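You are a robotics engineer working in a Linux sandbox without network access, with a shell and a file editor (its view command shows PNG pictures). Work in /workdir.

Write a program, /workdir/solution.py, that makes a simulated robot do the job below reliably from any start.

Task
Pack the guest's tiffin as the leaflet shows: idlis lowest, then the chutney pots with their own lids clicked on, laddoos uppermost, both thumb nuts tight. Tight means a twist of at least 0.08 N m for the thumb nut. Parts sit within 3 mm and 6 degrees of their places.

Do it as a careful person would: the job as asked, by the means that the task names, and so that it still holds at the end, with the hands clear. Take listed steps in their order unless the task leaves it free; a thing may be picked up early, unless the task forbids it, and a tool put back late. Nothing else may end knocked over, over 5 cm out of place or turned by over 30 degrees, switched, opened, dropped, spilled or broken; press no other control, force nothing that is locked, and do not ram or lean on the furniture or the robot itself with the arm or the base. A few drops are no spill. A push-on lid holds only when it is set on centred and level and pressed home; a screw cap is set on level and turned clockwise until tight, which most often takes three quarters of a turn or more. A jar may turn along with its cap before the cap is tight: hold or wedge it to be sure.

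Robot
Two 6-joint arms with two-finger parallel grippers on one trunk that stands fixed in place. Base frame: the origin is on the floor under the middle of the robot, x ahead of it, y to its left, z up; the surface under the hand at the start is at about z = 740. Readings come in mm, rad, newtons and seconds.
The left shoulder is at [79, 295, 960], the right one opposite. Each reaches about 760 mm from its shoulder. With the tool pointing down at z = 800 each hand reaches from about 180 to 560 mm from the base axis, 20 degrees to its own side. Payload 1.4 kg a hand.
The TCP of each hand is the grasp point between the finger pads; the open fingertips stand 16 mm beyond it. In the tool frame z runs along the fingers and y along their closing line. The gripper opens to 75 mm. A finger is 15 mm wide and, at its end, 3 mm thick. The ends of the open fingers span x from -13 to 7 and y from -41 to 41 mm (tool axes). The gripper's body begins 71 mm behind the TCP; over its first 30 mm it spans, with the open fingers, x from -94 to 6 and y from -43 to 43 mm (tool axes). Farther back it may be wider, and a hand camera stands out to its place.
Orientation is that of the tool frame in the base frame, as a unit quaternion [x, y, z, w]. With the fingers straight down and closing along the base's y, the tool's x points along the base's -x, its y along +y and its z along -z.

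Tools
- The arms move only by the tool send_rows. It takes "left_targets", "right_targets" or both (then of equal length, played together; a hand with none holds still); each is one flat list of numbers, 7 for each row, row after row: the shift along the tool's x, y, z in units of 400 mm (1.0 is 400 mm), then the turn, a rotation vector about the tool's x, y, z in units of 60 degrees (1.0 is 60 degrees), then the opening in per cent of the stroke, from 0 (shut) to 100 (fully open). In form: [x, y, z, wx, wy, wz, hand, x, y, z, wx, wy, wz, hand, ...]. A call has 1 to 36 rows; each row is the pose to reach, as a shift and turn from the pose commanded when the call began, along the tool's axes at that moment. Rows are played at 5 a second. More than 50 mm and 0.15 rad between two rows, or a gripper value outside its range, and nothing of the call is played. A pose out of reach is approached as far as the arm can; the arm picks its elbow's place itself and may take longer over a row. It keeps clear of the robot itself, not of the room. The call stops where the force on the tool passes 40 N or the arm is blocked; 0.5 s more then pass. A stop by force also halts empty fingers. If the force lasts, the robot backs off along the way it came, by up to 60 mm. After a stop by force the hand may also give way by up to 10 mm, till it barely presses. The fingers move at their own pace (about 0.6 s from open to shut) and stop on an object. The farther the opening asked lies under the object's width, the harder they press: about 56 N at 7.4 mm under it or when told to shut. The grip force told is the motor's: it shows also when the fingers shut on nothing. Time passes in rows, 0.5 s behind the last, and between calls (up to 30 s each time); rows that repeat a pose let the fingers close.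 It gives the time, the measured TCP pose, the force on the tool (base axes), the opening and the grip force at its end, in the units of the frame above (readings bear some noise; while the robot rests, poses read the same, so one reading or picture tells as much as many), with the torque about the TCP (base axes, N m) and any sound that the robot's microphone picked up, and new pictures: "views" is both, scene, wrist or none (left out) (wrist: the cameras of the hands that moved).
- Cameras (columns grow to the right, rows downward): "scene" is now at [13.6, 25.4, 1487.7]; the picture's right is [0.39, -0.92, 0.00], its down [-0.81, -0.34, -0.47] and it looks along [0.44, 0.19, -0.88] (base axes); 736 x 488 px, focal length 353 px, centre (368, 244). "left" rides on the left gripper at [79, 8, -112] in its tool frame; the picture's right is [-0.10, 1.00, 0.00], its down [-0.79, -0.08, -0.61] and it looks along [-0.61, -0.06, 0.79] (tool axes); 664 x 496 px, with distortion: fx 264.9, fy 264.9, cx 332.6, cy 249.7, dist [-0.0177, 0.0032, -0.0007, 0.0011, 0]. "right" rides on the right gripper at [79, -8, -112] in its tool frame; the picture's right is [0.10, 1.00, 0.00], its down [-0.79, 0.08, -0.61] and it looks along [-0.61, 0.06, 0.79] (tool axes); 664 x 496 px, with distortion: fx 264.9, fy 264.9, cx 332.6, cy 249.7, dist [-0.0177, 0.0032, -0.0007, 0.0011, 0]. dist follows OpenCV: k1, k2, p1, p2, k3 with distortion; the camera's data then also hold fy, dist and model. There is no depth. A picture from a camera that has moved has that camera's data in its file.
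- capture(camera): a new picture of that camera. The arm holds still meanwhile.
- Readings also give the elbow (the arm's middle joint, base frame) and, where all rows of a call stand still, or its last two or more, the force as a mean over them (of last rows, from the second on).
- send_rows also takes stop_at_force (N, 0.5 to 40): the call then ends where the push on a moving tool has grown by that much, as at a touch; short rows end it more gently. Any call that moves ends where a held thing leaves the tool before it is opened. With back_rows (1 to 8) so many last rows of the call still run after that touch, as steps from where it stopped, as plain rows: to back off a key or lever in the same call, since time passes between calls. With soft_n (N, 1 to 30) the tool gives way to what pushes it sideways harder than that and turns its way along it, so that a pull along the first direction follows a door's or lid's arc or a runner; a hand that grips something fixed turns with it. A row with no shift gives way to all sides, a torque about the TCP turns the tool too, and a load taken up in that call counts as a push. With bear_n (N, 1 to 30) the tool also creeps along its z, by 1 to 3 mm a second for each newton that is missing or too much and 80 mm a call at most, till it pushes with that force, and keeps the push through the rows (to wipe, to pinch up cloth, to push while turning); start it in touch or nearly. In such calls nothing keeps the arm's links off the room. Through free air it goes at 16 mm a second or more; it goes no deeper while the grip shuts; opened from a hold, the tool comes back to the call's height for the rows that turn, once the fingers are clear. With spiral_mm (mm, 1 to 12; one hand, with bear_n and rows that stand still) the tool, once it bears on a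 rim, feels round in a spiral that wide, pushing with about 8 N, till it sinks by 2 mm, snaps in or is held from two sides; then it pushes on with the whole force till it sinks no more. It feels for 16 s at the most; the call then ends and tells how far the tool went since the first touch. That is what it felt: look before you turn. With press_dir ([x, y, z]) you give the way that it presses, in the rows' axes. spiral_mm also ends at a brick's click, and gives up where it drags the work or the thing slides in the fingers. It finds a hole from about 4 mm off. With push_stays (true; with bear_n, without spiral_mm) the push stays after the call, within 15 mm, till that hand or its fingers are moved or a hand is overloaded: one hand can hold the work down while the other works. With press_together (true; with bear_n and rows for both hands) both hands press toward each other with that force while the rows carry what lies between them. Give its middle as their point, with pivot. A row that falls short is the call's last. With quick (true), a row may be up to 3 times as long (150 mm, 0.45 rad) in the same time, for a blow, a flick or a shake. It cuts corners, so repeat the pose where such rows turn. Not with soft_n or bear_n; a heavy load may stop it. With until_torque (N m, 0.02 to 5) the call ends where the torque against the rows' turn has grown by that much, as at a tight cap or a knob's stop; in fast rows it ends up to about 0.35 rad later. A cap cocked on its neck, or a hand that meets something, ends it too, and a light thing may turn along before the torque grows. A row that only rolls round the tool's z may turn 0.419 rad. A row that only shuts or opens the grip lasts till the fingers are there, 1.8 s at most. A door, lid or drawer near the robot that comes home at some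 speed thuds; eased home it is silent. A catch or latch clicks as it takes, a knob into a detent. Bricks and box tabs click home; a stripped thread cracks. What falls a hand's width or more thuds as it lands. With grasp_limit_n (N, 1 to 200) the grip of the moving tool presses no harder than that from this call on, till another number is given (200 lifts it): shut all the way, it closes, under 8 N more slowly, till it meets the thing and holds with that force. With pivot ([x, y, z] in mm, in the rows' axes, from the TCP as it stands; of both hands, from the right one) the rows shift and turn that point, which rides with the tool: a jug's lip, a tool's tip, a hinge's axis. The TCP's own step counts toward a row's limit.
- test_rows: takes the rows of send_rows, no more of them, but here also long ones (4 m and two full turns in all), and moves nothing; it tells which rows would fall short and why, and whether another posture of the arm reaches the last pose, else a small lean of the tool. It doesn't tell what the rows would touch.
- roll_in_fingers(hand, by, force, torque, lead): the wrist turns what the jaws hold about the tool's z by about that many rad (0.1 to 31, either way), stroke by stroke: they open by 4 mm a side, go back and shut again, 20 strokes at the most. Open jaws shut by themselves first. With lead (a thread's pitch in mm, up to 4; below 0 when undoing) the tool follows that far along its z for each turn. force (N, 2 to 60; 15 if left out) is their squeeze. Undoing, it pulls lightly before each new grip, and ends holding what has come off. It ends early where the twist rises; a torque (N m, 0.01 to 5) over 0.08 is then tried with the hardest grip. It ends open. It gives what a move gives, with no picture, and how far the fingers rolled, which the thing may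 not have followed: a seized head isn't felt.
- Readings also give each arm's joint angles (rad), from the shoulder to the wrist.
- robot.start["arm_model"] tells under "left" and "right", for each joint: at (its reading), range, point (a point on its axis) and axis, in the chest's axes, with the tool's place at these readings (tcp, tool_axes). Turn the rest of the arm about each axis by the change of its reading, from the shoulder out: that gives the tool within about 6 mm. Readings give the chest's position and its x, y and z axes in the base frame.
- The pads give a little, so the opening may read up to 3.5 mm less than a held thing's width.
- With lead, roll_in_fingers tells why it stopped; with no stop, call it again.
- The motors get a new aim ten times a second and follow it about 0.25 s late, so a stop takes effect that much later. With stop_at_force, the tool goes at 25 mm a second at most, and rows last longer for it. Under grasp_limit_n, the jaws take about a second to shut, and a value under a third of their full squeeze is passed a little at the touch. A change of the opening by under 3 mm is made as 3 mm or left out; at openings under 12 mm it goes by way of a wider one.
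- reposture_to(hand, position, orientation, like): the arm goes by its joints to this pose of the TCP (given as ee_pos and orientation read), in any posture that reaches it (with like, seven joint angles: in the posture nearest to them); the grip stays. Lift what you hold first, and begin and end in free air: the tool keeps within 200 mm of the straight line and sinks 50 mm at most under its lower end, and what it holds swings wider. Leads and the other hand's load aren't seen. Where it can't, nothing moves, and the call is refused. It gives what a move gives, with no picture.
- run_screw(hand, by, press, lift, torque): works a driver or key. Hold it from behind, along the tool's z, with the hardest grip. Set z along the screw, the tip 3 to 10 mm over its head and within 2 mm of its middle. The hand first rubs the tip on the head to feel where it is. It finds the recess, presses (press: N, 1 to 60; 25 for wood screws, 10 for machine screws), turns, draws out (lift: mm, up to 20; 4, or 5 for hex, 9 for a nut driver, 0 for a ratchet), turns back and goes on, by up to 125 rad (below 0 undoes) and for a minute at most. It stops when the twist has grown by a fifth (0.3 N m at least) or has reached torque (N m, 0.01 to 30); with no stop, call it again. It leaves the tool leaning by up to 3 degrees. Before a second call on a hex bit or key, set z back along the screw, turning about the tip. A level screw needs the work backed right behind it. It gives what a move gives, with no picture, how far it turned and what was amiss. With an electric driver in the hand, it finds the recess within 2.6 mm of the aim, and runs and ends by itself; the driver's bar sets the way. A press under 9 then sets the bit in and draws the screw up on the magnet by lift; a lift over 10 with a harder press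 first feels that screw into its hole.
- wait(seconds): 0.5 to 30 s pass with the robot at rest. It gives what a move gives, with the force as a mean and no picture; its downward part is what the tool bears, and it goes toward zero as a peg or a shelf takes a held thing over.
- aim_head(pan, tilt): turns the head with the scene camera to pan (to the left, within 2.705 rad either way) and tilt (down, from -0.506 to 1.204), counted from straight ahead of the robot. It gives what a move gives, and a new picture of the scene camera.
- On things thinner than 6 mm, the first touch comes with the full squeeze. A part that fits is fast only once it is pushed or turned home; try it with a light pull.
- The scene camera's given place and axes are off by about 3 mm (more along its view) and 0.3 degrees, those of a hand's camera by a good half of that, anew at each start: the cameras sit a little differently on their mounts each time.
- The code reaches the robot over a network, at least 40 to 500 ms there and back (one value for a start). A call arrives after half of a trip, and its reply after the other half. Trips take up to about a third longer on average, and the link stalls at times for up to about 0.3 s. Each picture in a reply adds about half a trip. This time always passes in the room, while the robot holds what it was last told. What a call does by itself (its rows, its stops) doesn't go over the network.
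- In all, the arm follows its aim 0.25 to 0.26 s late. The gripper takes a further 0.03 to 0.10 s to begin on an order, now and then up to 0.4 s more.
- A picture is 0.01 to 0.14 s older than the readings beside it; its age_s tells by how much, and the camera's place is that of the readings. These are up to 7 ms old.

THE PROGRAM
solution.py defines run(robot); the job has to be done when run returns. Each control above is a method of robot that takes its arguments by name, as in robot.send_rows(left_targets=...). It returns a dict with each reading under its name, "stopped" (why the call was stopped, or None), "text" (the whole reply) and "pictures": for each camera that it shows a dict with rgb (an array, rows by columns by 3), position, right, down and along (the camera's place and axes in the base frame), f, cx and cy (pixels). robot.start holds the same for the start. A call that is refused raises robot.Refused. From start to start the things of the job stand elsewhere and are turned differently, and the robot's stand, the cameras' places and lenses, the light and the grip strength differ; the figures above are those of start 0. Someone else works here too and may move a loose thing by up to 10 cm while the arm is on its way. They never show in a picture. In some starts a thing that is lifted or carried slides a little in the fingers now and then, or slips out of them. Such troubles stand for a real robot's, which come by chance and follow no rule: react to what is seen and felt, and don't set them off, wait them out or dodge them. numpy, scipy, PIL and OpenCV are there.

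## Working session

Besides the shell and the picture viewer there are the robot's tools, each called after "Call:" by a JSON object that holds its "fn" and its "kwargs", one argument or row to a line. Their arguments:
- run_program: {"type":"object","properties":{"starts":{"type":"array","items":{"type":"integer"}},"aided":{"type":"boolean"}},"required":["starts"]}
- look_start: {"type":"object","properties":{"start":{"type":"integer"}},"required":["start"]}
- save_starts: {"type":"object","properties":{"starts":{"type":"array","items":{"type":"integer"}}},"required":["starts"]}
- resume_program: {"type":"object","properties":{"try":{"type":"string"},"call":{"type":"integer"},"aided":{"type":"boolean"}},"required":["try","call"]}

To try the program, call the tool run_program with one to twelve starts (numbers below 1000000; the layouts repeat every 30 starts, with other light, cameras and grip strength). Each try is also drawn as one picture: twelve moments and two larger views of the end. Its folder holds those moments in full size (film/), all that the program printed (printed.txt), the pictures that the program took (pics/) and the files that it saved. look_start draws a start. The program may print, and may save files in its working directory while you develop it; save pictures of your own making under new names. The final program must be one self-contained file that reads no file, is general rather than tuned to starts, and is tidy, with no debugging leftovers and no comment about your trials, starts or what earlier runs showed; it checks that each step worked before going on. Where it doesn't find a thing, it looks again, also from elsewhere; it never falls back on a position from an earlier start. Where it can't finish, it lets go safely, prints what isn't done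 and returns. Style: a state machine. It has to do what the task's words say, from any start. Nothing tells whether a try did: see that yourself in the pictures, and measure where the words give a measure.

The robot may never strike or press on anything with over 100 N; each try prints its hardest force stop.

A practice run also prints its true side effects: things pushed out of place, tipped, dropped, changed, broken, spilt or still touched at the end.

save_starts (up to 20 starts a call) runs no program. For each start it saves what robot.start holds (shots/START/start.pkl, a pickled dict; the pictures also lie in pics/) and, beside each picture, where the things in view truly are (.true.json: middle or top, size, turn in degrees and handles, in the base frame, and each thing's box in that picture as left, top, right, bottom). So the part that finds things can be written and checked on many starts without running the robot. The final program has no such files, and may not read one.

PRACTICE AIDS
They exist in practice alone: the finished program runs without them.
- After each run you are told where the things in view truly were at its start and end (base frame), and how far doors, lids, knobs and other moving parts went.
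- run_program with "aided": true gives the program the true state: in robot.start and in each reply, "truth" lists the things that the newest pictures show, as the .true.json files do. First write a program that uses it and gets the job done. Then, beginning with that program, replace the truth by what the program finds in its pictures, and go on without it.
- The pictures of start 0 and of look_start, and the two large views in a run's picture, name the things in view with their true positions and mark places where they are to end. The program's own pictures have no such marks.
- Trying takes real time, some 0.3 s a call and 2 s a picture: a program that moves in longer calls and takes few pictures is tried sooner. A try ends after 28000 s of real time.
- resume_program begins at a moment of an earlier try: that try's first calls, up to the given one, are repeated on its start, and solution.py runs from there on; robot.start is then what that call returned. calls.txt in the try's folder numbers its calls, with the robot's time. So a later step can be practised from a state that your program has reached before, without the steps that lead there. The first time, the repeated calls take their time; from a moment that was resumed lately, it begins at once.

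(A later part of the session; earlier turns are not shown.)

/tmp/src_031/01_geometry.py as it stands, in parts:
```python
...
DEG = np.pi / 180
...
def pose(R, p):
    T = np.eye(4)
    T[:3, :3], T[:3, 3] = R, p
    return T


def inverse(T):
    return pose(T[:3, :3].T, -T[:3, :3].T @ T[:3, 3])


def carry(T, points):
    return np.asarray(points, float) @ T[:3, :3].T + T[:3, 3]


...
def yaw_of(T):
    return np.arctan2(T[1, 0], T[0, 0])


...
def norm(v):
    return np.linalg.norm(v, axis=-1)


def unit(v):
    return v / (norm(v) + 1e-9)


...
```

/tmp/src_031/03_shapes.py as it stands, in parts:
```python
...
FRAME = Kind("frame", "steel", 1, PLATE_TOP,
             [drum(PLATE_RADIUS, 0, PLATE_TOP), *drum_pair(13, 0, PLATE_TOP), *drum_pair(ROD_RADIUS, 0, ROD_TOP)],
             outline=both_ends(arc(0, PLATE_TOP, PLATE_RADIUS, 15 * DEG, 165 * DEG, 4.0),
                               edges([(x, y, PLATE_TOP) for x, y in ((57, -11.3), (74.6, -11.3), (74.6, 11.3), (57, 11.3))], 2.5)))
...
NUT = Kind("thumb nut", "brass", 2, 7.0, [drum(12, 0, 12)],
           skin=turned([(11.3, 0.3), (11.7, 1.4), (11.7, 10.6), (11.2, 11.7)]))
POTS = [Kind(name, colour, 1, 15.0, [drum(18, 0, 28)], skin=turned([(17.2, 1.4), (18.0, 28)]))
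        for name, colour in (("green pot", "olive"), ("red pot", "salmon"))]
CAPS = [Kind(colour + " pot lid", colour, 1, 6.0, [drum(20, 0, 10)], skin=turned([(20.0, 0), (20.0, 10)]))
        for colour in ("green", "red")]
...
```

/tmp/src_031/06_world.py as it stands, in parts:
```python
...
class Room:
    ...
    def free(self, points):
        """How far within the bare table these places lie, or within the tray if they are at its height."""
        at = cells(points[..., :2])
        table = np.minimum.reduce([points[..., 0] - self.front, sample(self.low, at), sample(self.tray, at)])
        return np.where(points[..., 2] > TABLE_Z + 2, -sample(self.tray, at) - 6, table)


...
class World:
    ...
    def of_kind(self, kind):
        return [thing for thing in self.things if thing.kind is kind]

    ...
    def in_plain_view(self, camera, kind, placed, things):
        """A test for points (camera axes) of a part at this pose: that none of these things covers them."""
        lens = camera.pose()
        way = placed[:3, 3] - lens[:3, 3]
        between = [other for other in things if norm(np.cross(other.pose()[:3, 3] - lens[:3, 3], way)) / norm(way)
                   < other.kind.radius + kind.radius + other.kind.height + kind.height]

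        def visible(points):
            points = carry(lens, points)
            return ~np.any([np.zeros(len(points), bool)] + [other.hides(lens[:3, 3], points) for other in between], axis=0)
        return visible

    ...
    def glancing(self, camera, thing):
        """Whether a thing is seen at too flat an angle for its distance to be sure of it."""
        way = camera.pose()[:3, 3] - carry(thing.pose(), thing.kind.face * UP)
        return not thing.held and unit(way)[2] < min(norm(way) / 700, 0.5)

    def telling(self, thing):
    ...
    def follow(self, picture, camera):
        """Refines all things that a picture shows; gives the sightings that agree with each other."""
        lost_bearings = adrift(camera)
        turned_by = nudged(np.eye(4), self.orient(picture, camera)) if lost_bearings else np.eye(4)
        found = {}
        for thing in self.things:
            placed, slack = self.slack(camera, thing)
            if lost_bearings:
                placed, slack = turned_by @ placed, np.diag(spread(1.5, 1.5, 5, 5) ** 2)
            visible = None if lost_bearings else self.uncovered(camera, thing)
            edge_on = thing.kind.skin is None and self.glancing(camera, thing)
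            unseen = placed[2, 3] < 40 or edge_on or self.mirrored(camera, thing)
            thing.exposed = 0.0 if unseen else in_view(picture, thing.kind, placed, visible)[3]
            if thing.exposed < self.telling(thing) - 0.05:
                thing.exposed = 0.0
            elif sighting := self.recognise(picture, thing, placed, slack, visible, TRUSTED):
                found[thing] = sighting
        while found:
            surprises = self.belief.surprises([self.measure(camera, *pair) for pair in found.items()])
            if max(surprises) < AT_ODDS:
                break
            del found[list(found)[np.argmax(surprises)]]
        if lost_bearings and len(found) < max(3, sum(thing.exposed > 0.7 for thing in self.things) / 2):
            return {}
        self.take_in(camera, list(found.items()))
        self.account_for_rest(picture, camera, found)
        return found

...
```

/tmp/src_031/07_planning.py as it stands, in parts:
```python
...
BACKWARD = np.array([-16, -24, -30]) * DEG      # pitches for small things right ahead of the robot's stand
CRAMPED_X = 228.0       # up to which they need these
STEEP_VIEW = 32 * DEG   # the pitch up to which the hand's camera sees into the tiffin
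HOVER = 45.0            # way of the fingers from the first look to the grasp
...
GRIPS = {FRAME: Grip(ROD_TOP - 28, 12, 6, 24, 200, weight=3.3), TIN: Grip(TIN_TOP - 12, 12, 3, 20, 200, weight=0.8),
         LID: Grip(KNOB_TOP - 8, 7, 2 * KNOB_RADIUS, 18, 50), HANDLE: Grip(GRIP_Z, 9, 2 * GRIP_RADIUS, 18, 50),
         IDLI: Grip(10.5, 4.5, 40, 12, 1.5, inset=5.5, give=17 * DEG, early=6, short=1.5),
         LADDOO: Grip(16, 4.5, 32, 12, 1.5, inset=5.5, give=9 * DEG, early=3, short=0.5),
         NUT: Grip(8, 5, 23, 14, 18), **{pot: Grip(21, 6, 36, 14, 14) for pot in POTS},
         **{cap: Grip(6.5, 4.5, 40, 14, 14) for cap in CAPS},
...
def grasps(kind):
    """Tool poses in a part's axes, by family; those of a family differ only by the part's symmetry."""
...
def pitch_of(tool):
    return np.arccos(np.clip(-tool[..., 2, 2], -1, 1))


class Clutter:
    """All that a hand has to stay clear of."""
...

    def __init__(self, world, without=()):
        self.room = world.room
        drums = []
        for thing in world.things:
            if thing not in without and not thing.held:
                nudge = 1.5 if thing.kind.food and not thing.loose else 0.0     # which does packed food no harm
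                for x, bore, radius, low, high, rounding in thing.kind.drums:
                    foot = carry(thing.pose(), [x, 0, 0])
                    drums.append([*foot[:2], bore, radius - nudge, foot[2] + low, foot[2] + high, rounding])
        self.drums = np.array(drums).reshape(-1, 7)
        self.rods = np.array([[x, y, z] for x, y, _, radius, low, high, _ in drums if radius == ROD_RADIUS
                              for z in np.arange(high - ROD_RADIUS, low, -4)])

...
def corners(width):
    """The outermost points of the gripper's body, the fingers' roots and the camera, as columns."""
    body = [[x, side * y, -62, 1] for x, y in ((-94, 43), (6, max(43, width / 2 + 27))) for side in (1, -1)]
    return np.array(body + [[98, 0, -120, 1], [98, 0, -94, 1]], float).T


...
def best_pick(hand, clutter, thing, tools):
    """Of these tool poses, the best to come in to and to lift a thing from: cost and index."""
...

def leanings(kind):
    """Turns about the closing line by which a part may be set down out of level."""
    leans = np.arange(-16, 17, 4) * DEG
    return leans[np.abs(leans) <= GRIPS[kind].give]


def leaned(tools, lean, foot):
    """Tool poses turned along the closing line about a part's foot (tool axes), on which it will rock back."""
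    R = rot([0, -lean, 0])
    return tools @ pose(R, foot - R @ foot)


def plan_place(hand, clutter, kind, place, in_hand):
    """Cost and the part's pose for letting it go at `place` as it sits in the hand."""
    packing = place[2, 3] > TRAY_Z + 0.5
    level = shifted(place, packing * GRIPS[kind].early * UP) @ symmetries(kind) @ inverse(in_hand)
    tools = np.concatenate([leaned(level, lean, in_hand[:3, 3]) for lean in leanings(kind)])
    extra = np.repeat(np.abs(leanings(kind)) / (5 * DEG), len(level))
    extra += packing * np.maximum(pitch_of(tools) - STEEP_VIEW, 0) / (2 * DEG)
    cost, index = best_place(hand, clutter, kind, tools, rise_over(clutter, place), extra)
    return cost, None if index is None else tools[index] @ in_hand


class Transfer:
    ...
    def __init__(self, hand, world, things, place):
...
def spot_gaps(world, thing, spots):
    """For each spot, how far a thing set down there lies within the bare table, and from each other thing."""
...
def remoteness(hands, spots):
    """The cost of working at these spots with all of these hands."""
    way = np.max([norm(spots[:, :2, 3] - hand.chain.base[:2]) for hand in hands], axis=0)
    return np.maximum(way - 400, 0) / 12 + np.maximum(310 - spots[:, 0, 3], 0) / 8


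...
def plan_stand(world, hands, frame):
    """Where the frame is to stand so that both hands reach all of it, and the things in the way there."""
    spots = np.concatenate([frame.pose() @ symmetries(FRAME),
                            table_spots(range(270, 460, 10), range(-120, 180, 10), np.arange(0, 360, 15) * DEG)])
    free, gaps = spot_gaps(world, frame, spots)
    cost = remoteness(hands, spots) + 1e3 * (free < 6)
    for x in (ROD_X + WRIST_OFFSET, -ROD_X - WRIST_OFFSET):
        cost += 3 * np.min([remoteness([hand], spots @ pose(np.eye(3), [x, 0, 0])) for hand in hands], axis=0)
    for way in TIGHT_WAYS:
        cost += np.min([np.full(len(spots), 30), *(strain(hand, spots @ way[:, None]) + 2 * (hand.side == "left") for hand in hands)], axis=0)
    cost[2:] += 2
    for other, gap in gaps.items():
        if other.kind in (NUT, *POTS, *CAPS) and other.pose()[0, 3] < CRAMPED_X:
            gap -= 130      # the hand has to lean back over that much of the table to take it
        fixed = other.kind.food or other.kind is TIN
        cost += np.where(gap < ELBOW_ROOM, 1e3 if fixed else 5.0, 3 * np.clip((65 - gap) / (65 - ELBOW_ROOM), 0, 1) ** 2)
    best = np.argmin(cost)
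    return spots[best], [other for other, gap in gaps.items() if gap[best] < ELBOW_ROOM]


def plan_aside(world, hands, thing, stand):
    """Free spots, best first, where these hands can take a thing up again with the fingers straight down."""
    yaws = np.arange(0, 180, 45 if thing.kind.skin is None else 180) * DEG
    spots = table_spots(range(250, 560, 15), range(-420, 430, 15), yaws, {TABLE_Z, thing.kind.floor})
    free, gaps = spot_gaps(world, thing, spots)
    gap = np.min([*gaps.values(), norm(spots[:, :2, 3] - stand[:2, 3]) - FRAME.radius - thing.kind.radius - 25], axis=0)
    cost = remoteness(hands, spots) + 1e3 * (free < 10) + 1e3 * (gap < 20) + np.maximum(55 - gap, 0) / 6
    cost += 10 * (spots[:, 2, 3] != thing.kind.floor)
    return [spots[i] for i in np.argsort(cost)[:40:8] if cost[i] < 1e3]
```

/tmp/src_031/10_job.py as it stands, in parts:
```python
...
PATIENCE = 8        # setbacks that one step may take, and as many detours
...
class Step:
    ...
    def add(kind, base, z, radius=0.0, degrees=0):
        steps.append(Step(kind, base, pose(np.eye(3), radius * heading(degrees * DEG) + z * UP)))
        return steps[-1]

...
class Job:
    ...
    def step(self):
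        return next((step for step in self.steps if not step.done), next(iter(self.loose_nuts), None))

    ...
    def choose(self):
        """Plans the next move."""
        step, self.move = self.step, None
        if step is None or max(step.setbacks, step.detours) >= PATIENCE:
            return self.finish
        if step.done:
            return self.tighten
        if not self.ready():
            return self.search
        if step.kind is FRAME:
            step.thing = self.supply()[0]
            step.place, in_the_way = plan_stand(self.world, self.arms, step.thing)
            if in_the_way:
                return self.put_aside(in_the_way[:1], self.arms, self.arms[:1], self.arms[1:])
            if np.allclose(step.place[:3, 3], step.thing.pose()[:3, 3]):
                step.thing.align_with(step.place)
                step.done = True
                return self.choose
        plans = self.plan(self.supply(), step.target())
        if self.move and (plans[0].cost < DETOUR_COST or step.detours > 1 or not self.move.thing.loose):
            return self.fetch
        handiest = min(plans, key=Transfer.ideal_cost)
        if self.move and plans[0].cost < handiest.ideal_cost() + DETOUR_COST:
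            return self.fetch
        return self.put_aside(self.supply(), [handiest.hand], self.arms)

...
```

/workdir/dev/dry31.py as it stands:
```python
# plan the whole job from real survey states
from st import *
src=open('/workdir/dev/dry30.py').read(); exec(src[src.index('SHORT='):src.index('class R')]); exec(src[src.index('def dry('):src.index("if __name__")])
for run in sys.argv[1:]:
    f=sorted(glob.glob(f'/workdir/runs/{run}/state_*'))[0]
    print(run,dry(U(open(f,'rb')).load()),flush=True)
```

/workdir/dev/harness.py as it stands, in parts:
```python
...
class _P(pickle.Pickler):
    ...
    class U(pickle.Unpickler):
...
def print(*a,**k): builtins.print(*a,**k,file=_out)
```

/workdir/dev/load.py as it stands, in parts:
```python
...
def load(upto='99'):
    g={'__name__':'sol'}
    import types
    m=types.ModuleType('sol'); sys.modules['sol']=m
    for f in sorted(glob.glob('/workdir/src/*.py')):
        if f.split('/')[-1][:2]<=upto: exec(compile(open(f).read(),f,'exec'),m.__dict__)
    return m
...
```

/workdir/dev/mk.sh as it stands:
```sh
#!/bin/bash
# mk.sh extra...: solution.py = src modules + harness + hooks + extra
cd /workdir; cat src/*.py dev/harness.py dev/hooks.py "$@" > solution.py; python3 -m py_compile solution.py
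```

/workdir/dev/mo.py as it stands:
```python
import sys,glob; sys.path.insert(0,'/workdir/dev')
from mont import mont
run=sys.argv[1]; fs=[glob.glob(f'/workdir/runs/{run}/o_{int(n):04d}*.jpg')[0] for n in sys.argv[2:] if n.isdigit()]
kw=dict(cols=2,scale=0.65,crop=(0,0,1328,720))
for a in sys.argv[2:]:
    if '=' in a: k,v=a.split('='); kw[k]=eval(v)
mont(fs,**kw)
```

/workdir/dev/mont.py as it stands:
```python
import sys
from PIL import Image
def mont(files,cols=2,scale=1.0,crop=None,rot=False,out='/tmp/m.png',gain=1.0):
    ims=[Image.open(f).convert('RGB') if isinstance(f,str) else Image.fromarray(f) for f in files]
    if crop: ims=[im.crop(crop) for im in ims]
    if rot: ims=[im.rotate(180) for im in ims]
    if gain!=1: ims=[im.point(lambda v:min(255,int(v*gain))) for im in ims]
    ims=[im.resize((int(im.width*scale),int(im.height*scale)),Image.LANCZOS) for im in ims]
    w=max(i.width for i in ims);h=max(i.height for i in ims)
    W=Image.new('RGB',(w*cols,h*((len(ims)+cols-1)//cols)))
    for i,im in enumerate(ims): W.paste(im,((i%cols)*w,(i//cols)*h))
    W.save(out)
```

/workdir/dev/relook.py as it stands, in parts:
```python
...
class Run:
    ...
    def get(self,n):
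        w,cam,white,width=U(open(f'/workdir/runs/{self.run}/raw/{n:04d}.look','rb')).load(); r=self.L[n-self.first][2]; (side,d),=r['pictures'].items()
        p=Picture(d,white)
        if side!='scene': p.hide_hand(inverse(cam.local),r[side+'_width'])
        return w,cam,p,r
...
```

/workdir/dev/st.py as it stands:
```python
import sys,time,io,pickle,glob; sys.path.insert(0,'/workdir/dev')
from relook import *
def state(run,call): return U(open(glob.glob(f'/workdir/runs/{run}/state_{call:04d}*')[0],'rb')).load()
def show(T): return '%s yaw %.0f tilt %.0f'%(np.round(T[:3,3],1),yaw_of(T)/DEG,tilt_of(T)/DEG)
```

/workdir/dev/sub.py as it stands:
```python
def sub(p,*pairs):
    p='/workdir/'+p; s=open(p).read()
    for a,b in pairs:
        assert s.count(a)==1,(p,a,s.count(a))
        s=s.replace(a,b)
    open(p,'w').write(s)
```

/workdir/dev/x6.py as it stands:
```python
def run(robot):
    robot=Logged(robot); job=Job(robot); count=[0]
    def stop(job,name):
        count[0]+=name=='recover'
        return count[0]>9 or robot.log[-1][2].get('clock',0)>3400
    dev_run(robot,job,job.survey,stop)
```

View /tmp/m.png

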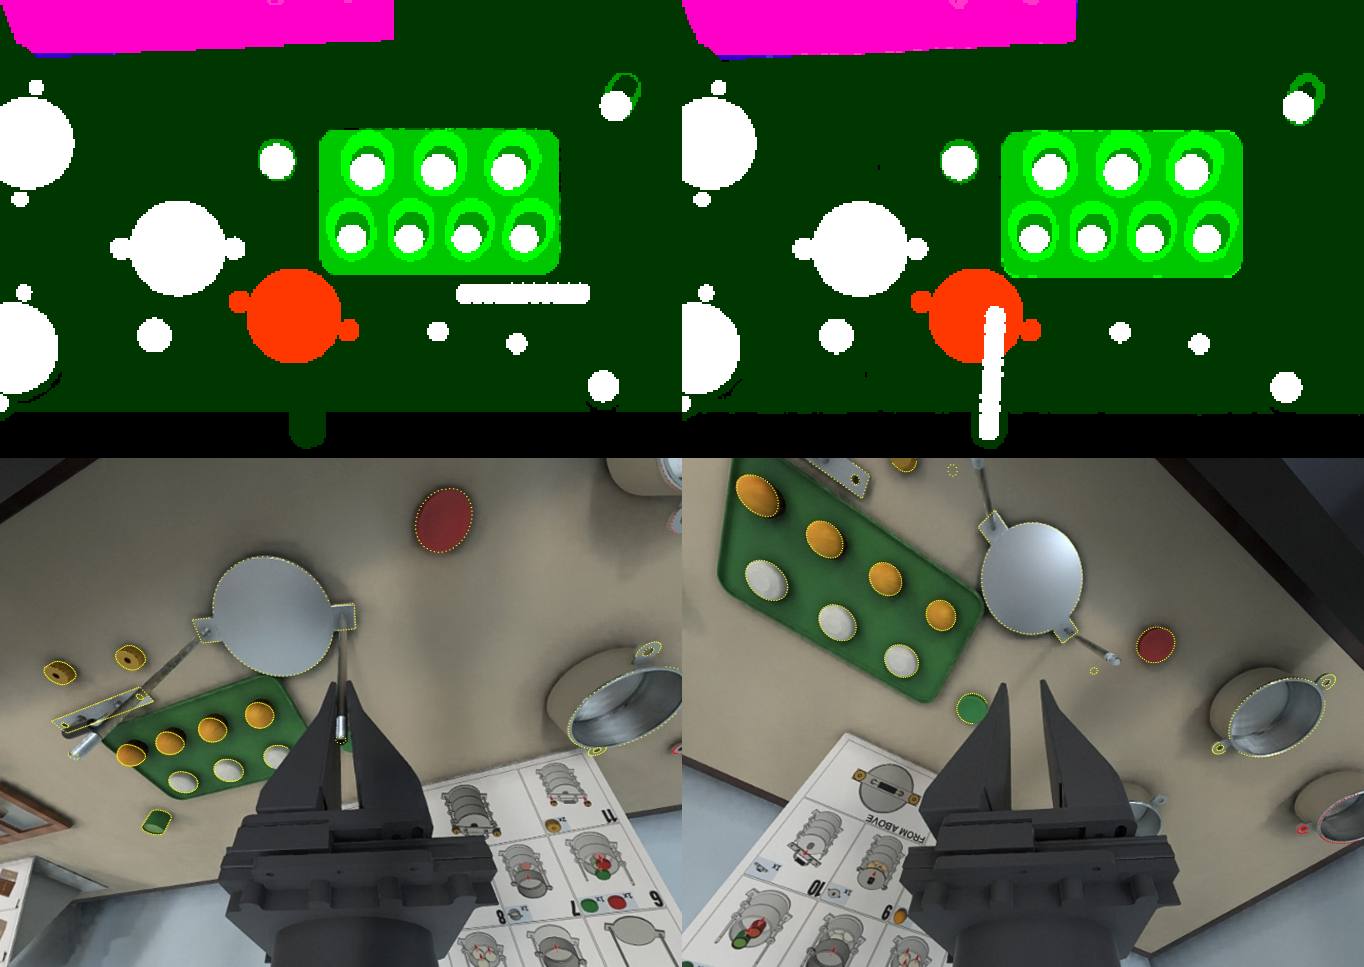

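```bash
cd /workdir/runs && sed -n 28,60p 031_start125/out.txt | cut -c1-230; cd ../dev; export OMP_NUM_THREADS=1; python3 - <<'E'
from st import *
R=Run('031_start125'); import os
n=max(int(f[:4]) for f in os.listdir('/workdir/runs/031_start125/raw') if f.endswith('look'))
w,cam,p,r=R.get(n); nut=[t for t in w.things if t.held][0]; g=inverse(nut.local); print(n,show(g),pitch_of(g)/DEG,(g@corners(23))[2].round(1)); 
f=grasps(NUT)[6][0]; print(show(f),(f@corners(23))[2].round(1))
E
```

```text
  #44 look 6 thumb nut 0.94/1.00 [250.2 -60.1 740. ] yaw -10.0 tilt 0.0
#44 == choose step 0 frame
   plan left thumb nut [ 221.1 -104.3  740.3] yaw 0.0 tilt 0.0 pitch 45 to [ 310. -195.  740.] yaw 0.0 tilt 0.0 1.1s
#44 == fetch step 0 frame
    #45 fingers 37.0 -> 37.9  F 0.1
  #47 look 5 thumb nut 0.88/0.69 [ 221.1 -104.2  740.3] yaw 0.1 tilt 0.0 | truth [ 220. -104.  746.] yaw -109 tilt 0 z [740.0, 752.0]
  #49 look 5 thumb nut 1.00/0.60 [ 221.  -104.1  740.3] yaw 0.1 tilt 0.0 | truth [ 220. -104.  746.] yaw -109 tilt 0 z [740.0, 752.0]
    settle 5.3 -> 1.0 (1)
    settle 1.8 -> 0.6 (1)
    #53 fingers 0.0 -> 22.8  F 14.3
  #56 look 4 thumb nut 1.00/0.46 [ 212.7 -105.8  747.4] yaw 1.2 tilt 5.4 | truth [ 219. -102.  757.] yaw -108 tilt 1 z [751.0, 763.0] inhand [-1.8  5.4 -0.  -2.7 -0.4  8. ]
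#56 == set_aside step 0 frame
Setback: the thumb nut cannot be put in as it is held
#56 == recover step 0 frame
  #58 look 3 thumb nut 0.95/0.44 [ 210.8 -106.8  784.1] yaw 1.7 tilt 6.9 | truth [ 219. -103.  794.] yaw -108 tilt 1 z [788.0, 800.0] inhand [-0.7  1.4 -0.  -0.8 -0.3  1.4]
#58 == set_aside step 0 frame
Setback: the thumb nut cannot be put in as it is held
#58 == recover step 0 frame
  #60 look 3 thumb nut 1.00/0.54 [ 206.8 -108.8  821.9] yaw 1.7 tilt 6.0 | truth [ 218. -103.  833.] yaw -108 tilt 1 z [827.0, 839.0] inhand [-0.  -0.9  0.  -2.2  0.3  3.7]
#60 == set_aside step 0 frame
Setback: the thumb nut cannot be put in as it is held
#60 == recover step 0 frame
  #62 look 2 thumb nut 1.00/0.62 [ 203.5 -111.2  858.2] yaw 1.5 tilt 5.2 | truth [ 218. -102.  870.] yaw -108 tilt 1 z [864.0, 876.0] inhand [ 0.  -0.8  0.  -1.9  0.2  3.2]
#62 == set_aside step 0 frame
Setback: the thumb nut cannot be put in as it is held
#62 == recover step 0 frame
  #64 look 2 thumb nut 0.94/0.65 [ 201.6 -111.8  895.6] yaw 1.1 tilt 5.2 | truth [ 218. -103.  908.] yaw -108 tilt 1 z [902.0, 914.0] inhand [ 0.7  0.  -0.  -0.9 -0.6  1.4]
#64 == set_aside step 0 frame
Setback: the thumb nut cannot be put in as it is held
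END clock 140.9 cpu 13 real 158
64 [22.9 11.4 20.6] yaw 30 tilt 129 50.826460285492566 [131.2 133.9  53.8  56.5  20.5   4.1]
[-8.8  0.  18.5] yaw 180 tilt 135 [128.8 128.8  58.1  58.1  34.   15.7]
```

```bash
cd /workdir/dev && export OMP_NUM_THREADS=1 && python3 mo.py 031_start125 49 56 58 64 "crop=(330,150,1000,650)" scale=1.0
```

```text
(no output)
```

View /tmp/m.png

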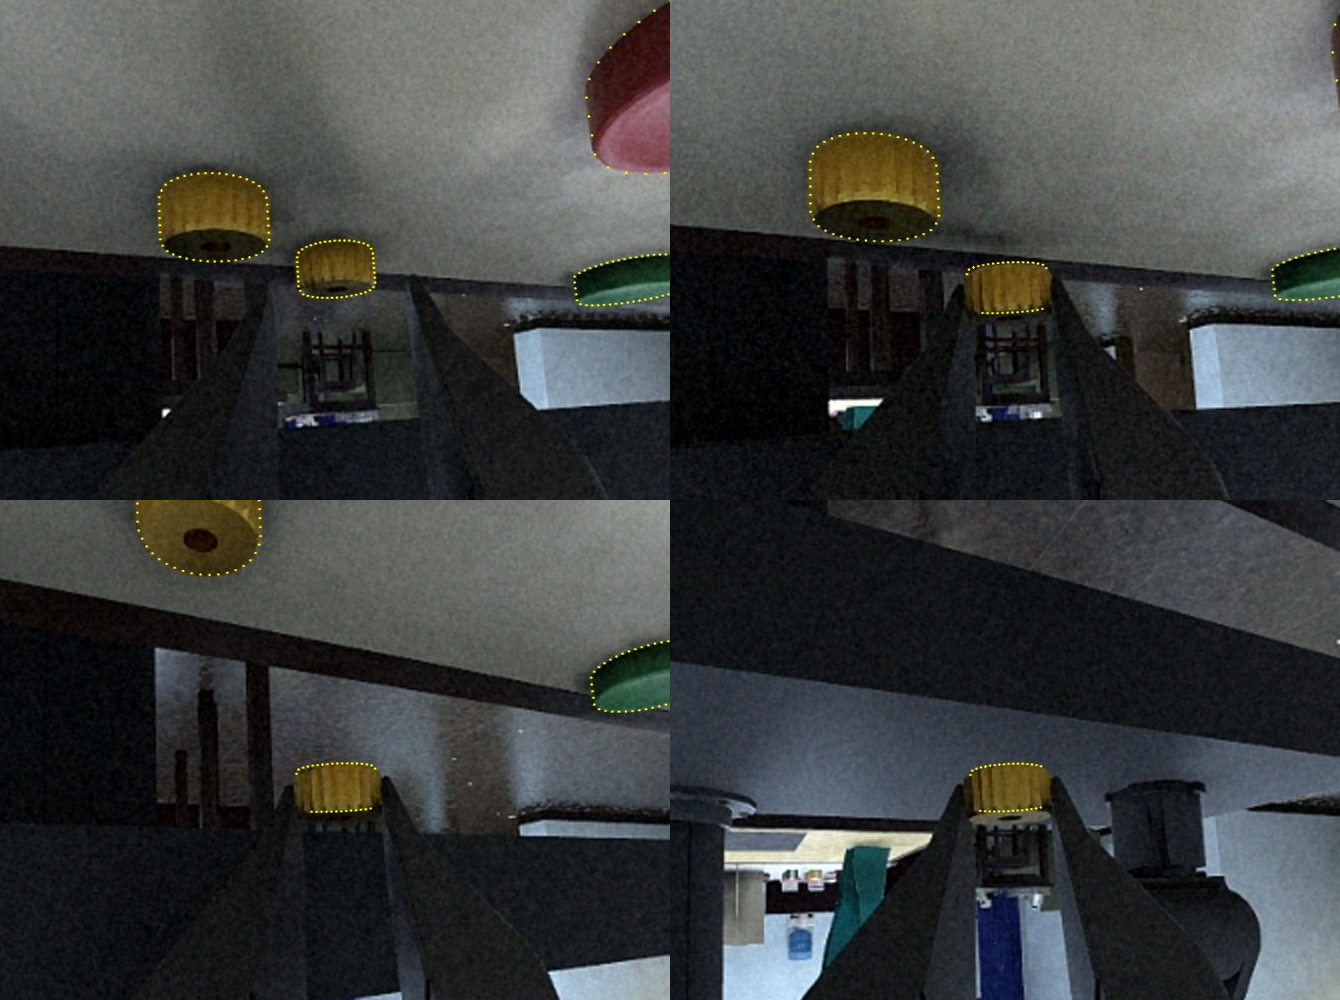

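```bash
cd /workdir/dev && export OMP_NUM_THREADS=1 && python3 - <<'E'
from sub import sub
sub('src/06_world.py',
('''        return not thing.held and unit(way)[2] < min(norm(way) / 700, 0.5)
''','''        if thing.held:
            return thing.kind is NUT and unit(way)[2] < 0.29
        return unit(way)[2] < min(norm(way) / 700, 0.5)
'''),
('''            edge_on = thing.kind.skin is None and self.glancing(camera, thing)
''','''            edge_on = (thing.kind.skin is None or thing.held) and self.glancing(camera, thing)
'''))
sub('src/07_planning.py',
('''def leanings(kind):
    """Turns about the closing line by which a part may be set down out of level."""
    leans = np.arange(-16, 17, 4) * DEG
    return leans[np.abs(leans) <= GRIPS[kind].give]


''',''),
('''    tools = np.concatenate([leaned(level, lean, in_hand[:3, 3]) for lean in leanings(kind)])
    extra = np.repeat(np.abs(leanings(kind)) / (5 * DEG), len(level))
''','''    leans, give = np.arange(-16, 17, 4) * DEG, GRIPS[kind].give
    leans = leans[np.abs(leans) <= max(give, 0 if packing else 13 * DEG)]     # on the table, as a last resort
    tools = np.concatenate([leaned(level, lean, in_hand[:3, 3]) for lean in leans])
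    extra = np.repeat(np.abs(leans) / (5 * DEG) + 20 * (np.abs(leans) > give), len(level))
'''),
('''    cost = remoteness(hands, spots) + 1e3 * (free < 6)
''','''    cost = remoteness(hands, spots) + 1e3 * (free < 6)
    cost[2:] += 2 + 1.5 * np.maximum(20 - free[2:], 0)
'''),
('''    cost[2:] += 2
    for other''','''    for other'''),
('''1e3 * (free < 10) + 1e3''','''1e3 * (free < 13) + 1e3'''))
E
cat > stand.py <<'E'
from st import *
seen=set()
for run in sorted(os.listdir('/workdir/runs'),reverse=True):
    if run[:3] not in('030','029','028','027','026','024'): continue
    L=int(run.split('start')[1])%30
    if L in seen: continue
    seen.add(L); j=U(open(sorted(glob.glob(f'/workdir/runs/{run}/state_*'))[0],'rb')).load(); w=j.world; fr=w.of_kind(FRAME)[0]
    s,way=plan_stand(w,j.arms,fr); print(L,s[:2,3].round(),round(yaw_of(s)/DEG),'free %.0f'%spot_gaps(w,fr,s[None])[0][0],[t.kind.name for t in way],flush=True)
E
sed -i '1a import os' stand.py; time python3 stand.py | sort -n
```

```text
0 [340.  50.] -105 free 28 ['handle']
1 [340.   0.] 75 free 30 ['thumb nut', 'red pot lid']
2 [390. 170.] -45 free 34 ['handle']
3 [310. -10.] 90 free 53 ['thumb nut', 'green pot lid', 'red pot lid']
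4 [340. -80.] -75 free 35 ['red pot', 'red pot lid']
5 [370.  20.] -105 free 47 ['thumb nut', 'thumb nut']
6 [330.   0.] 90 free 23 ['red pot lid']
7 [370. -20.] 75 free 13 ['thumb nut', 'red pot lid']
8 [310. -70.] 90 free 28 ['red pot']
9 [370. -40.] 75 free 20 ['green pot', 'red pot']
10 [340. -80.] -75 free 33 ['green pot', 'red pot']
11 [340.  30.] 105 free 35 ['green pot lid', 'handle']
12 [340. -20.] 75 free 33 ['green pot', 'red pot lid']
13 [310.   0.] 90 free 34 ['red pot lid']
14 [340. -40.] 75 free 33 ['thumb nut']
15 [310. -10.] 90 free 53 ['thumb nut', 'green pot']
16 [310. -30.] 90 free 20 ['thumb nut', 'green pot lid']
17 [340. -50.] 75 free 35 ['thumb nut']
18 [310.  20.] 90 free 48 ['red pot', 'handle']
19 [310. -40.] 90 free 33 ['red pot lid']
20 [340. -30.] 75 free 33 ['green pot']
21 [310.  10.] 90 free 53 ['thumb nut', 'green pot lid', 'handle']
22 [340. -60.] -75 free 33 ['thumb nut', 'green pot lid', 'red pot lid']
23 [340. -30.] 75 free 38 ['thumb nut', 'green pot']
24 [390. 170.] -45 free 32 ['green pot lid']
25 [310. -20.] 90 free 21 ['thumb nut', 'green pot lid', 'red pot']
26 [340.   0.] 75 free 33 ['red pot lid', 'handle']
27 [340. -30.] 75 free 43 ['green pot lid']
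28 [360.  20.] -105 free 53 ['thumb nut']
29 [330.   0.] 90 free 25 ['green pot', 'red pot lid']
real	0m25.169s
user	0m22.160s
sys	0m3.056s
```

```bash
cd /workdir/dev && export OMP_NUM_THREADS=1 && (python3 dry31.py 029_start84 > /tmp/a.txt 2>&1 & python3 dry31.py 031_start122 > /tmp/b.txt 2>&1; wait; cat /tmp/a.txt /tmp/b.txt); grep -h END ../runs/030_*/out.txt | tr '\n' ';'
```

```text
029_start84 *gc:l0/1 F:l0/0@390,170,-45 T:l16/2 i:l0/6 i:l16/10 i:l32/6 T:l16/2 *gp:r0/1 gp:l0/2 *rp:l30/6 rp:l0/1 gc:l0/3 rc:l0/3 T:l16/2 d:l32/4 d:l8/5 d:l0/6 d:l32/6 *L:l45/11 *L:l0/8 L:l0/8 SETBACK neither hand can take the handle 76s
031_start122 *H:r8/13 F:l0/0@390,170,-45 T:l16/2 T:l16/2 gp:l0/2 *rp:l45/9 rp:l0/1 gc:l0/3 *rc:l30/9 rc:l0/3 n:r32/4 n:l30/6 11s
END clock 2639.6 cpu 290 real 4945;END clock 2319.5 cpu 234 real 4383;END clock 2441.2 cpu 236 real 4674;END clock 3298.7 cpu 278 real 6259;END clock 2871.3 cpu 273 real 5534;END clock 2299.1 cpu 249 real 4707;END clock 802.7 cpu 113 real 1371;END clock 2596.1 cpu 280 real 4863;END clock 1458.6 cpu 167 real 2404;END clock 2279.7 cpu 242 real 4356;END clock 2391.9 cpu 244 real 4552;END clock 2917.4 cpu 287 real 5450;
```

```bash
cd /workdir/dev && export OMP_NUM_THREADS=1 && python3 - <<'E'
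from sub import sub
sub('src/07_planning.py',
('''CRAMPED_X = 228.0       # up to which they need these
''',''),
('''        if other.kind in (NUT, *POTS, *CAPS) and other.pose()[0, 3] < CRAMPED_X:
            gap -= 130      # the hand has to lean back over that much of the table to take it
''',''),
('''    def __init__(self, world, without=()):
        self.room = world.room
''','''    def __init__(self, world, without=(), stand=None):
        """Leaves some things out, and takes the frame to be at its future stand if that is given."""
        self.room = world.room
'''),
('''                for x, bore, radius, low, high, rounding in thing.kind.drums:
                    foot = carry(thing.pose(), [x, 0, 0])
''','''                placed = stand if thing.kind is FRAME and stand is not None else thing.pose()
                for x, bore, radius, low, high, rounding in thing.kind.drums:
                    foot = carry(placed, [x, 0, 0])
'''),
('''def plan_aside(world''','''def hemmed_in(world, hands, stand):
    """The parts near the frame's stand that no hand could take with ease once the frame is there."""
    clutter = Clutter(world, stand=stand)
    return [thing for thing in world.things
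            if thing.kind is not FRAME and not thing.kind.food and norm((thing.pose() - stand)[:2, 3]) < 240
            and all(best_pick(hand, clutter, thing, thing.pose() @ family)[0] > 6 for family in grasps(thing.kind) for hand in hands)]


def plan_aside(world'''))
sub('src/10_job.py',
('''            if in_the_way:
''','''            if not in_the_way and step.detours < PATIENCE - 3:
                in_the_way = hemmed_in(self.world, self.arms, step.place)
            if in_the_way:
'''))
E
python3 near2.py 029_start87:gre,red,han 030_start93:gre,red,thu 029_start84:gre,red,han > /tmp/a.txt 2>&1 & python3 near2.py 029_start62:gre,red,thu 030_start109:gre,red,han 029_start65:thu,han 030_start90:red > /tmp/b.txt 2>&1; wait; cat /tmp/a.txt /tmp/b.txt
```

```text
029_start87 *gc:l-0/1 [313. -55.] [325. 210.]; *gp:r-30/14 [198.  16.] [415. 105.]; F:l16/1 [508. 157.] [340. -30.]; gp:l8/2 [415. 105.]; rp:r-0/2 [ 269. -163.]; gc:l8/3 [325. 210.]; rc:r-0/3 [333. 116.]; H:l8/4 [236. 130.]; cpu 23
030_start93 *n:l-0/1 [279. -25.] [310. 150.]; *gc:l39/3 [320.  67.] [505.  45.]; F:l-0/0 [435. 156.] [340.   0.]; gp:r-0/2 [ 262. -244.]; rp:r-0/2 [ 302. -161.]; gc:l-0/3 [505.  45.]; rc:r-24/7 [223. -43.]; n:l-0/1 [310. 150.]; n:l24/2 [585.  82.]; cpu 19
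029_start84 *gc:l-0/1 [475. 129.] [310.  15.]; DRAG*H:l-0/0 [234.  92.] [300.51 115.01]; *H:l8/14 [301. 115.] [550.   0.]; F:l-0/0 [376. 242.] [390. 170.]; *gp:r-0/1 [ 538. -256.]; gp:l-0/2 [250.  75.]; *rp:l-30/6 [ 219. -242.]; rp:l-0/1 [340. 345.]; gc:l-0/3 [310.  15.]; rc:l-0/3 [277. 269.]; *H:l8/9 [550.   1.]; H:l-0/1 [325. 405.]; cpu 26
029_start62 *gp:l-0/1 [244. 179.] [310. -90.]; *H:r8/12 [255. 117.] [ 310. -195.]; *rc:r-30/11 [201. -67.] [250. -75.]; F:l-0/0 [469. 231.] [300. 130.]; gp:l24/7 [310. -90.]; *rp:l45/8 [ 215. -207.]; rp:l-0/5 [445. 270.]; gc:l16/4 [279.  -9.]; rc:l-0/6 [250. -75.]; n:r24/3 [573. -55.]; *n:l-24/7 [213.  21.]; Setback: no clear way for the left hand
Setback: no clear way for the left hand
n:l-0/1 [340. 345.]; cpu 28
030_start109 DRAG*rc:r0/0 [ 186. -128.] [ 255.97 -135.31]; F:l-0/0 [461. 124.] [320. -30.]; gp:l-0/2 [277. 204.]; rp:l24/3 [261.  73.]; *gc:r-24/5 [ 221. -320.]; gc:r-0/3 [ 415. -375.]; rc:r24/4 [ 256. -135.]; DRAG*H:l0/0 [193. 135.]; H:l16/1 [263. 140.]; cpu 20
029_start65 *n:l-0/1 [336. -18.] [265. -75.]; F:l8/1 [471.  86.] [370.  20.]; *H:l-0/11 [272. 102.]; H:l8/1 [445. 270.]; n:l16/2 [265. -75.]; n:r-30/5 [ 223. -105.]; cpu 9
030_start90 *H:r16/1 [317. 155.] [ 370. -225.]; F:l-0/0 [458. 216.] [340.  50.]; rp:l-0/1 [ 285. -137.]; rc:l-0/7 [236.  22.]; cpu 8
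```

```bash
cd /workdir && sh dev/mk.sh dev/x6.py && rm -rf /tmp/src_032 && cp -r src /tmp/src_032
```

```text
(no output)
```

Call:
{"fn": "run_program", "kwargs": {
  "starts": [174,155,170,171,172,173],
  "aided": true
}}

```text
start 174: the program ran to its end; ended at 2339 s after 1069 calls; force stops 0; side effects: none; picture: runs/032_start174/film.png
truly, at the start (base frame, mm): tiffin frame middle [375.0, 240.0, 823.0], turned -90.0 degrees; tiffin tin middle [262.0, 428.0, 763.0], turned 168.0 degrees; tiffin tin middle [290.0, 665.0, 763.0], turned -25.0 degrees; tiffin tin middle [494.0, 409.0, 763.0], turned 172.0 degrees; tiffin lid middle [625.0, 595.0, 752.0], turned 99.0 degrees; tiffin handle middle [234.0, 90.0, 761.0], turned -3.0 degrees; small idli middle [462.0, 25.0, 754.0], turned -90.0 degrees; small idli middle [462.0, -55.0, 754.0], turned -90.0 degrees; small idli middle [462.0, -135.0, 754.0], turned -90.0 degrees; laddoo middle [386.0, 43.0, 759.0], turned -90.0 degrees; laddoo middle [386.0, -22.0, 759.0], turned -90.0 degrees; laddoo middle [386.0, -87.0, 759.0], turned -90.0 degrees; laddoo middle [386.0, -152.0, 759.0], turned -90.0 degrees; green chutney pot middle [536.0, -256.0, 754.0], turned -179.0 degrees; red chutney pot middle [218.0, -242.0, 754.0], turned -135.0 degrees; thumb nut middle [281.0, -55.0, 746.0], turned -171.0 degrees
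truly, at the end (base frame, mm): tiffin frame middle [389.0, 167.0, 823.0], turned 134.0 degrees; tiffin tin middle [389.0, 168.0, 848.0], turned -46.0 degrees; tiffin tin middle [389.0, 168.0, 808.0], turned 134.0 degrees; tiffin tin middle [389.0, 168.0, 768.0], turned 134.0 degrees; tiffin lid middle [389.0, 167.0, 877.0], turned 134.0 degrees; tiffin handle middle [388.0, 167.0, 911.0], turned -46.0 degrees; thumb nut middle [433.0, 121.0, 901.0], turned -115.0 degrees; thumb nut middle [344.0, 213.0, 901.0], turned 162.0 degrees

start 155: the program ran to its end; ended at 2272 s after 1056 calls; force stops 0; side effects: none; picture: runs/032_start155/film.png
truly, at the start (base frame, mm): tiffin frame middle [468.0, 86.0, 823.0], turned 98.0 degrees; tiffin tin middle [253.0, 259.0, 763.0], turned -109.0 degrees; tiffin tin middle [381.0, 566.0, 763.0], turned -148.0 degrees; tiffin tin middle [504.0, 273.0, 763.0], turned -134.0 degrees; tiffin lid middle [580.0, 494.0, 752.0], turned -16.0 degrees; tiffin handle middle [269.0, 102.0, 761.0], turned 18.0 degrees; small idli middle [532.0, -109.0, 754.0], turned -83.0 degrees; small idli middle [542.0, -188.0, 754.0], turned -83.0 degrees; small idli middle [551.0, -268.0, 754.0], turned -83.0 degrees; laddoo middle [455.0, -99.0, 759.0], turned -83.0 degrees; laddoo middle [462.0, -164.0, 759.0], turned -83.0 degrees; laddoo middle [470.0, -229.0, 759.0], turned -83.0 degrees; laddoo middle [477.0, -293.0, 759.0], turned -83.0 degrees; green chutney pot middle [344.0, -271.0, 754.0], turned -98.0 degrees; red chutney pot middle [247.0, 24.0, 754.0], turned 83.0 degrees; thumb nut middle [220.0, -104.0, 746.0], turned -109.0 degrees
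truly, at the end (base frame, mm): tiffin frame middle [370.0, 23.0, 823.0], turned 71.0 degrees; tiffin tin middle [371.0, 23.0, 848.0], turned 71.0 degrees; tiffin tin middle [371.0, 22.0, 768.0], turned 71.0 degrees; tiffin tin middle [370.0, 23.0, 808.0], turned 71.0 degrees; tiffin lid middle [370.0, 24.0, 877.0], turned -109.0 degrees; tiffin handle middle [371.0, 24.0, 911.0], turned 72.0 degrees; thumb nut middle [391.0, 83.0, 901.0], turned 96.0 degrees; thumb nut middle [349.0, -38.0, 901.0], turned 137.0 degrees

start 170: the program ran to its end; ended at 2381 s after 1177 calls; force stops 0; side effects: none; picture: runs/032_start170/film.png
truly, at the start (base frame, mm): tiffin frame middle [474.0, 154.0, 823.0], turned -90.0 degrees; tiffin tin middle [305.0, 310.0, 763.0], turned -95.0 degrees; tiffin tin middle [439.0, 479.0, 763.0], turned 5.0 degrees; tiffin tin middle [561.0, 335.0, 763.0], turned -5.0 degrees; tiffin lid middle [769.0, 407.0, 752.0], turned 177.0 degrees; tiffin handle middle [324.0, 107.0, 761.0], turned -176.0 degrees; small idli middle [567.0, -104.0, 754.0], turned -96.0 degrees; small idli middle [559.0, -184.0, 754.0], turned -96.0 degrees; small idli middle [551.0, -263.0, 754.0], turned -96.0 degrees; laddoo middle [494.0, -78.0, 759.0], turned -96.0 degrees; laddoo middle [487.0, -143.0, 759.0], turned -96.0 degrees; laddoo middle [480.0, -208.0, 759.0], turned -96.0 degrees; laddoo middle [473.0, -272.0, 759.0], turned -96.0 degrees; green chutney pot middle [301.0, -80.0, 754.0], turned -17.0 degrees; red chutney pot middle [318.0, -275.0, 754.0], turned -153.0 degrees; thumb nut middle [377.0, 194.0, 746.0], turned -95.0 degrees
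truly, at the end (base frame, mm): tiffin frame middle [340.0, -33.0, 823.0], turned -105.0 degrees; tiffin tin middle [340.0, -34.0, 848.0], turned -105.0 degrees; tiffin tin middle [339.0, -33.0, 768.0], turned -105.0 degrees; tiffin tin middle [340.0, -33.0, 808.0], turned -106.0 degrees; tiffin lid middle [340.0, -35.0, 877.0], turned 75.0 degrees; tiffin handle middle [340.0, -31.0, 912.0], turned -105.0 degrees; thumb nut middle [357.0, 29.0, 896.0], turned 37.0 degrees; thumb nut middle [323.0, -95.0, 907.0], turned 106.0 degrees

start 171: the program ran to its end; ended at 2395 s after 1139 calls; force stops 0; side effects: none; picture: runs/032_start171/film.png
truly, at the start (base frame, mm): tiffin frame middle [491.0, 67.0, 823.0], turned -100.0 degrees; tiffin tin middle [286.0, 285.0, 763.0], turned -28.0 degrees; tiffin tin middle [313.0, 543.0, 763.0], turned 127.0 degrees; tiffin tin middle [541.0, 275.0, 763.0], turned -100.0 degrees; tiffin lid middle [516.0, 462.0, 752.0], turned -111.0 degrees; tiffin handle middle [326.0, 108.0, 761.0], turned -110.0 degrees; small idli middle [506.0, -134.0, 754.0], turned -87.0 degrees; small idli middle [510.0, -214.0, 754.0], turned -87.0 degrees; small idli middle [515.0, -294.0, 754.0], turned -87.0 degrees; laddoo middle [429.0, -120.0, 759.0], turned -87.0 degrees; laddoo middle [433.0, -185.0, 759.0], turned -87.0 degrees; laddoo middle [436.0, -250.0, 759.0], turned -87.0 degrees; laddoo middle [440.0, -315.0, 759.0], turned -87.0 degrees; green chutney pot middle [367.0, -430.0, 754.0], turned 34.0 degrees; red chutney pot middle [317.0, -232.0, 754.0], turned 96.0 degrees; thumb nut middle [238.0, 108.0, 746.0], turned 131.0 degrees
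truly, at the end (base frame, mm): tiffin frame middle [310.0, 12.0, 823.0], turned -92.0 degrees; tiffin tin middle [310.0, 12.0, 848.0], turned -92.0 degrees; tiffin tin middle [309.0, 12.0, 768.0], turned 88.0 degrees; tiffin tin middle [309.0, 12.0, 808.0], turned 88.0 degrees; tiffin lid middle [310.0, 12.0, 877.0], turned -92.0 degrees; tiffin handle middle [309.0, 12.0, 911.0], turned -92.0 degrees; thumb nut middle [308.0, -52.0, 901.0], turned 1.0 degrees; thumb nut middle [312.0, 76.0, 901.0], turned -74.0 degrees

start 172: the program ran to its end; ended at 2561 s after 1179 calls; force stops 0; side effects: none; picture: runs/032_start172/film.png
truly, at the start (base frame, mm): tiffin frame middle [487.0, 2.0, 823.0], turned 85.0 degrees; tiffin tin middle [339.0, 171.0, 763.0], turned -95.0 degrees; tiffin tin middle [361.0, 344.0, 763.0], turned 89.0 degrees; tiffin tin middle [537.0, 213.0, 763.0], turned -80.0 degrees; tiffin lid middle [588.0, 413.0, 752.0], turned -162.0 degrees; tiffin handle middle [606.0, -33.0, 761.0], turned 93.0 degrees; small idli middle [551.0, -205.0, 754.0], turned -99.0 degrees; small idli middle [539.0, -284.0, 754.0], turned -99.0 degrees; small idli middle [526.0, -363.0, 754.0], turned -99.0 degrees; laddoo middle [479.0, -176.0, 759.0], turned -99.0 degrees; laddoo middle [469.0, -240.0, 759.0], turned -99.0 degrees; laddoo middle [459.0, -304.0, 759.0], turned -99.0 degrees; laddoo middle [448.0, -368.0, 759.0], turned -99.0 degrees; green chutney pot middle [696.0, -196.0, 754.0], turned -68.0 degrees; red chutney pot middle [295.0, -241.0, 754.0], turned -105.0 degrees; thumb nut middle [373.0, -15.0, 746.0], turned -105.0 degrees
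truly, at the end (base frame, mm): tiffin frame middle [342.0, -71.0, 823.0], turned 81.0 degrees; tiffin tin middle [342.0, -71.0, 768.0], turned -99.0 degrees; tiffin tin middle [342.0, -71.0, 808.0], turned -98.0 degrees; tiffin tin middle [341.0, -70.0, 848.0], turned -99.0 degrees; tiffin lid middle [341.0, -71.0, 877.0], turned 82.0 degrees; tiffin handle middle [341.0, -70.0, 911.0], turned -99.0 degrees; thumb nut middle [332.0, -134.0, 901.0], turned 152.0 degrees; thumb nut middle [352.0, -8.0, 901.0], turned -65.0 degrees

start 173: the program ran to its end; ended at 2601 s after 1127 calls; force stops 0; side effects: none; picture: runs/032_start173/film.png
truly, at the start (base frame, mm): tiffin frame middle [552.0, 132.0, 823.0], turned 117.0 degrees; tiffin tin middle [324.0, 296.0, 763.0], turned -88.0 degrees; tiffin tin middle [421.0, 536.0, 763.0], turned -106.0 degrees; tiffin tin middle [529.0, 324.0, 763.0], turned -96.0 degrees; tiffin lid middle [707.0, 456.0, 752.0], turned -121.0 degrees; tiffin handle middle [301.0, 129.0, 761.0], turned 61.0 degrees; small idli middle [558.0, -122.0, 754.0], turned -90.0 degrees; small idli middle [558.0, -202.0, 754.0], turned -90.0 degrees; small idli middle [557.0, -282.0, 754.0], turned -90.0 degrees; laddoo middle [482.0, -104.0, 759.0], turned -90.0 degrees; laddoo middle [482.0, -169.0, 759.0], turned -90.0 degrees; laddoo middle [482.0, -234.0, 759.0], turned -90.0 degrees; laddoo middle [481.0, -299.0, 759.0], turned -90.0 degrees; green chutney pot middle [386.0, -22.0, 754.0], turned -16.0 degrees; red chutney pot middle [386.0, -326.0, 754.0], turned 178.0 degrees; thumb nut middle [275.0, -268.0, 746.0], turned 81.0 degrees
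truly, at the end (base frame, mm): tiffin frame middle [340.0, -29.0, 823.0], turned 75.0 degrees; tiffin tin middle [341.0, -29.0, 768.0], turned -105.0 degrees; tiffin tin middle [340.0, -28.0, 808.0], turned 75.0 degrees; tiffin tin middle [339.0, -29.0, 848.0], turned 75.0 degrees; tiffin lid middle [339.0, -29.0, 877.0], turned -105.0 degrees; tiffin handle middle [339.0, -29.0, 911.0], turned 75.0 degrees; thumb nut middle [356.0, 32.0, 901.0], turned 96.0 degrees; thumb nut middle [323.0, -91.0, 901.0], turned 44.0 degrees
```

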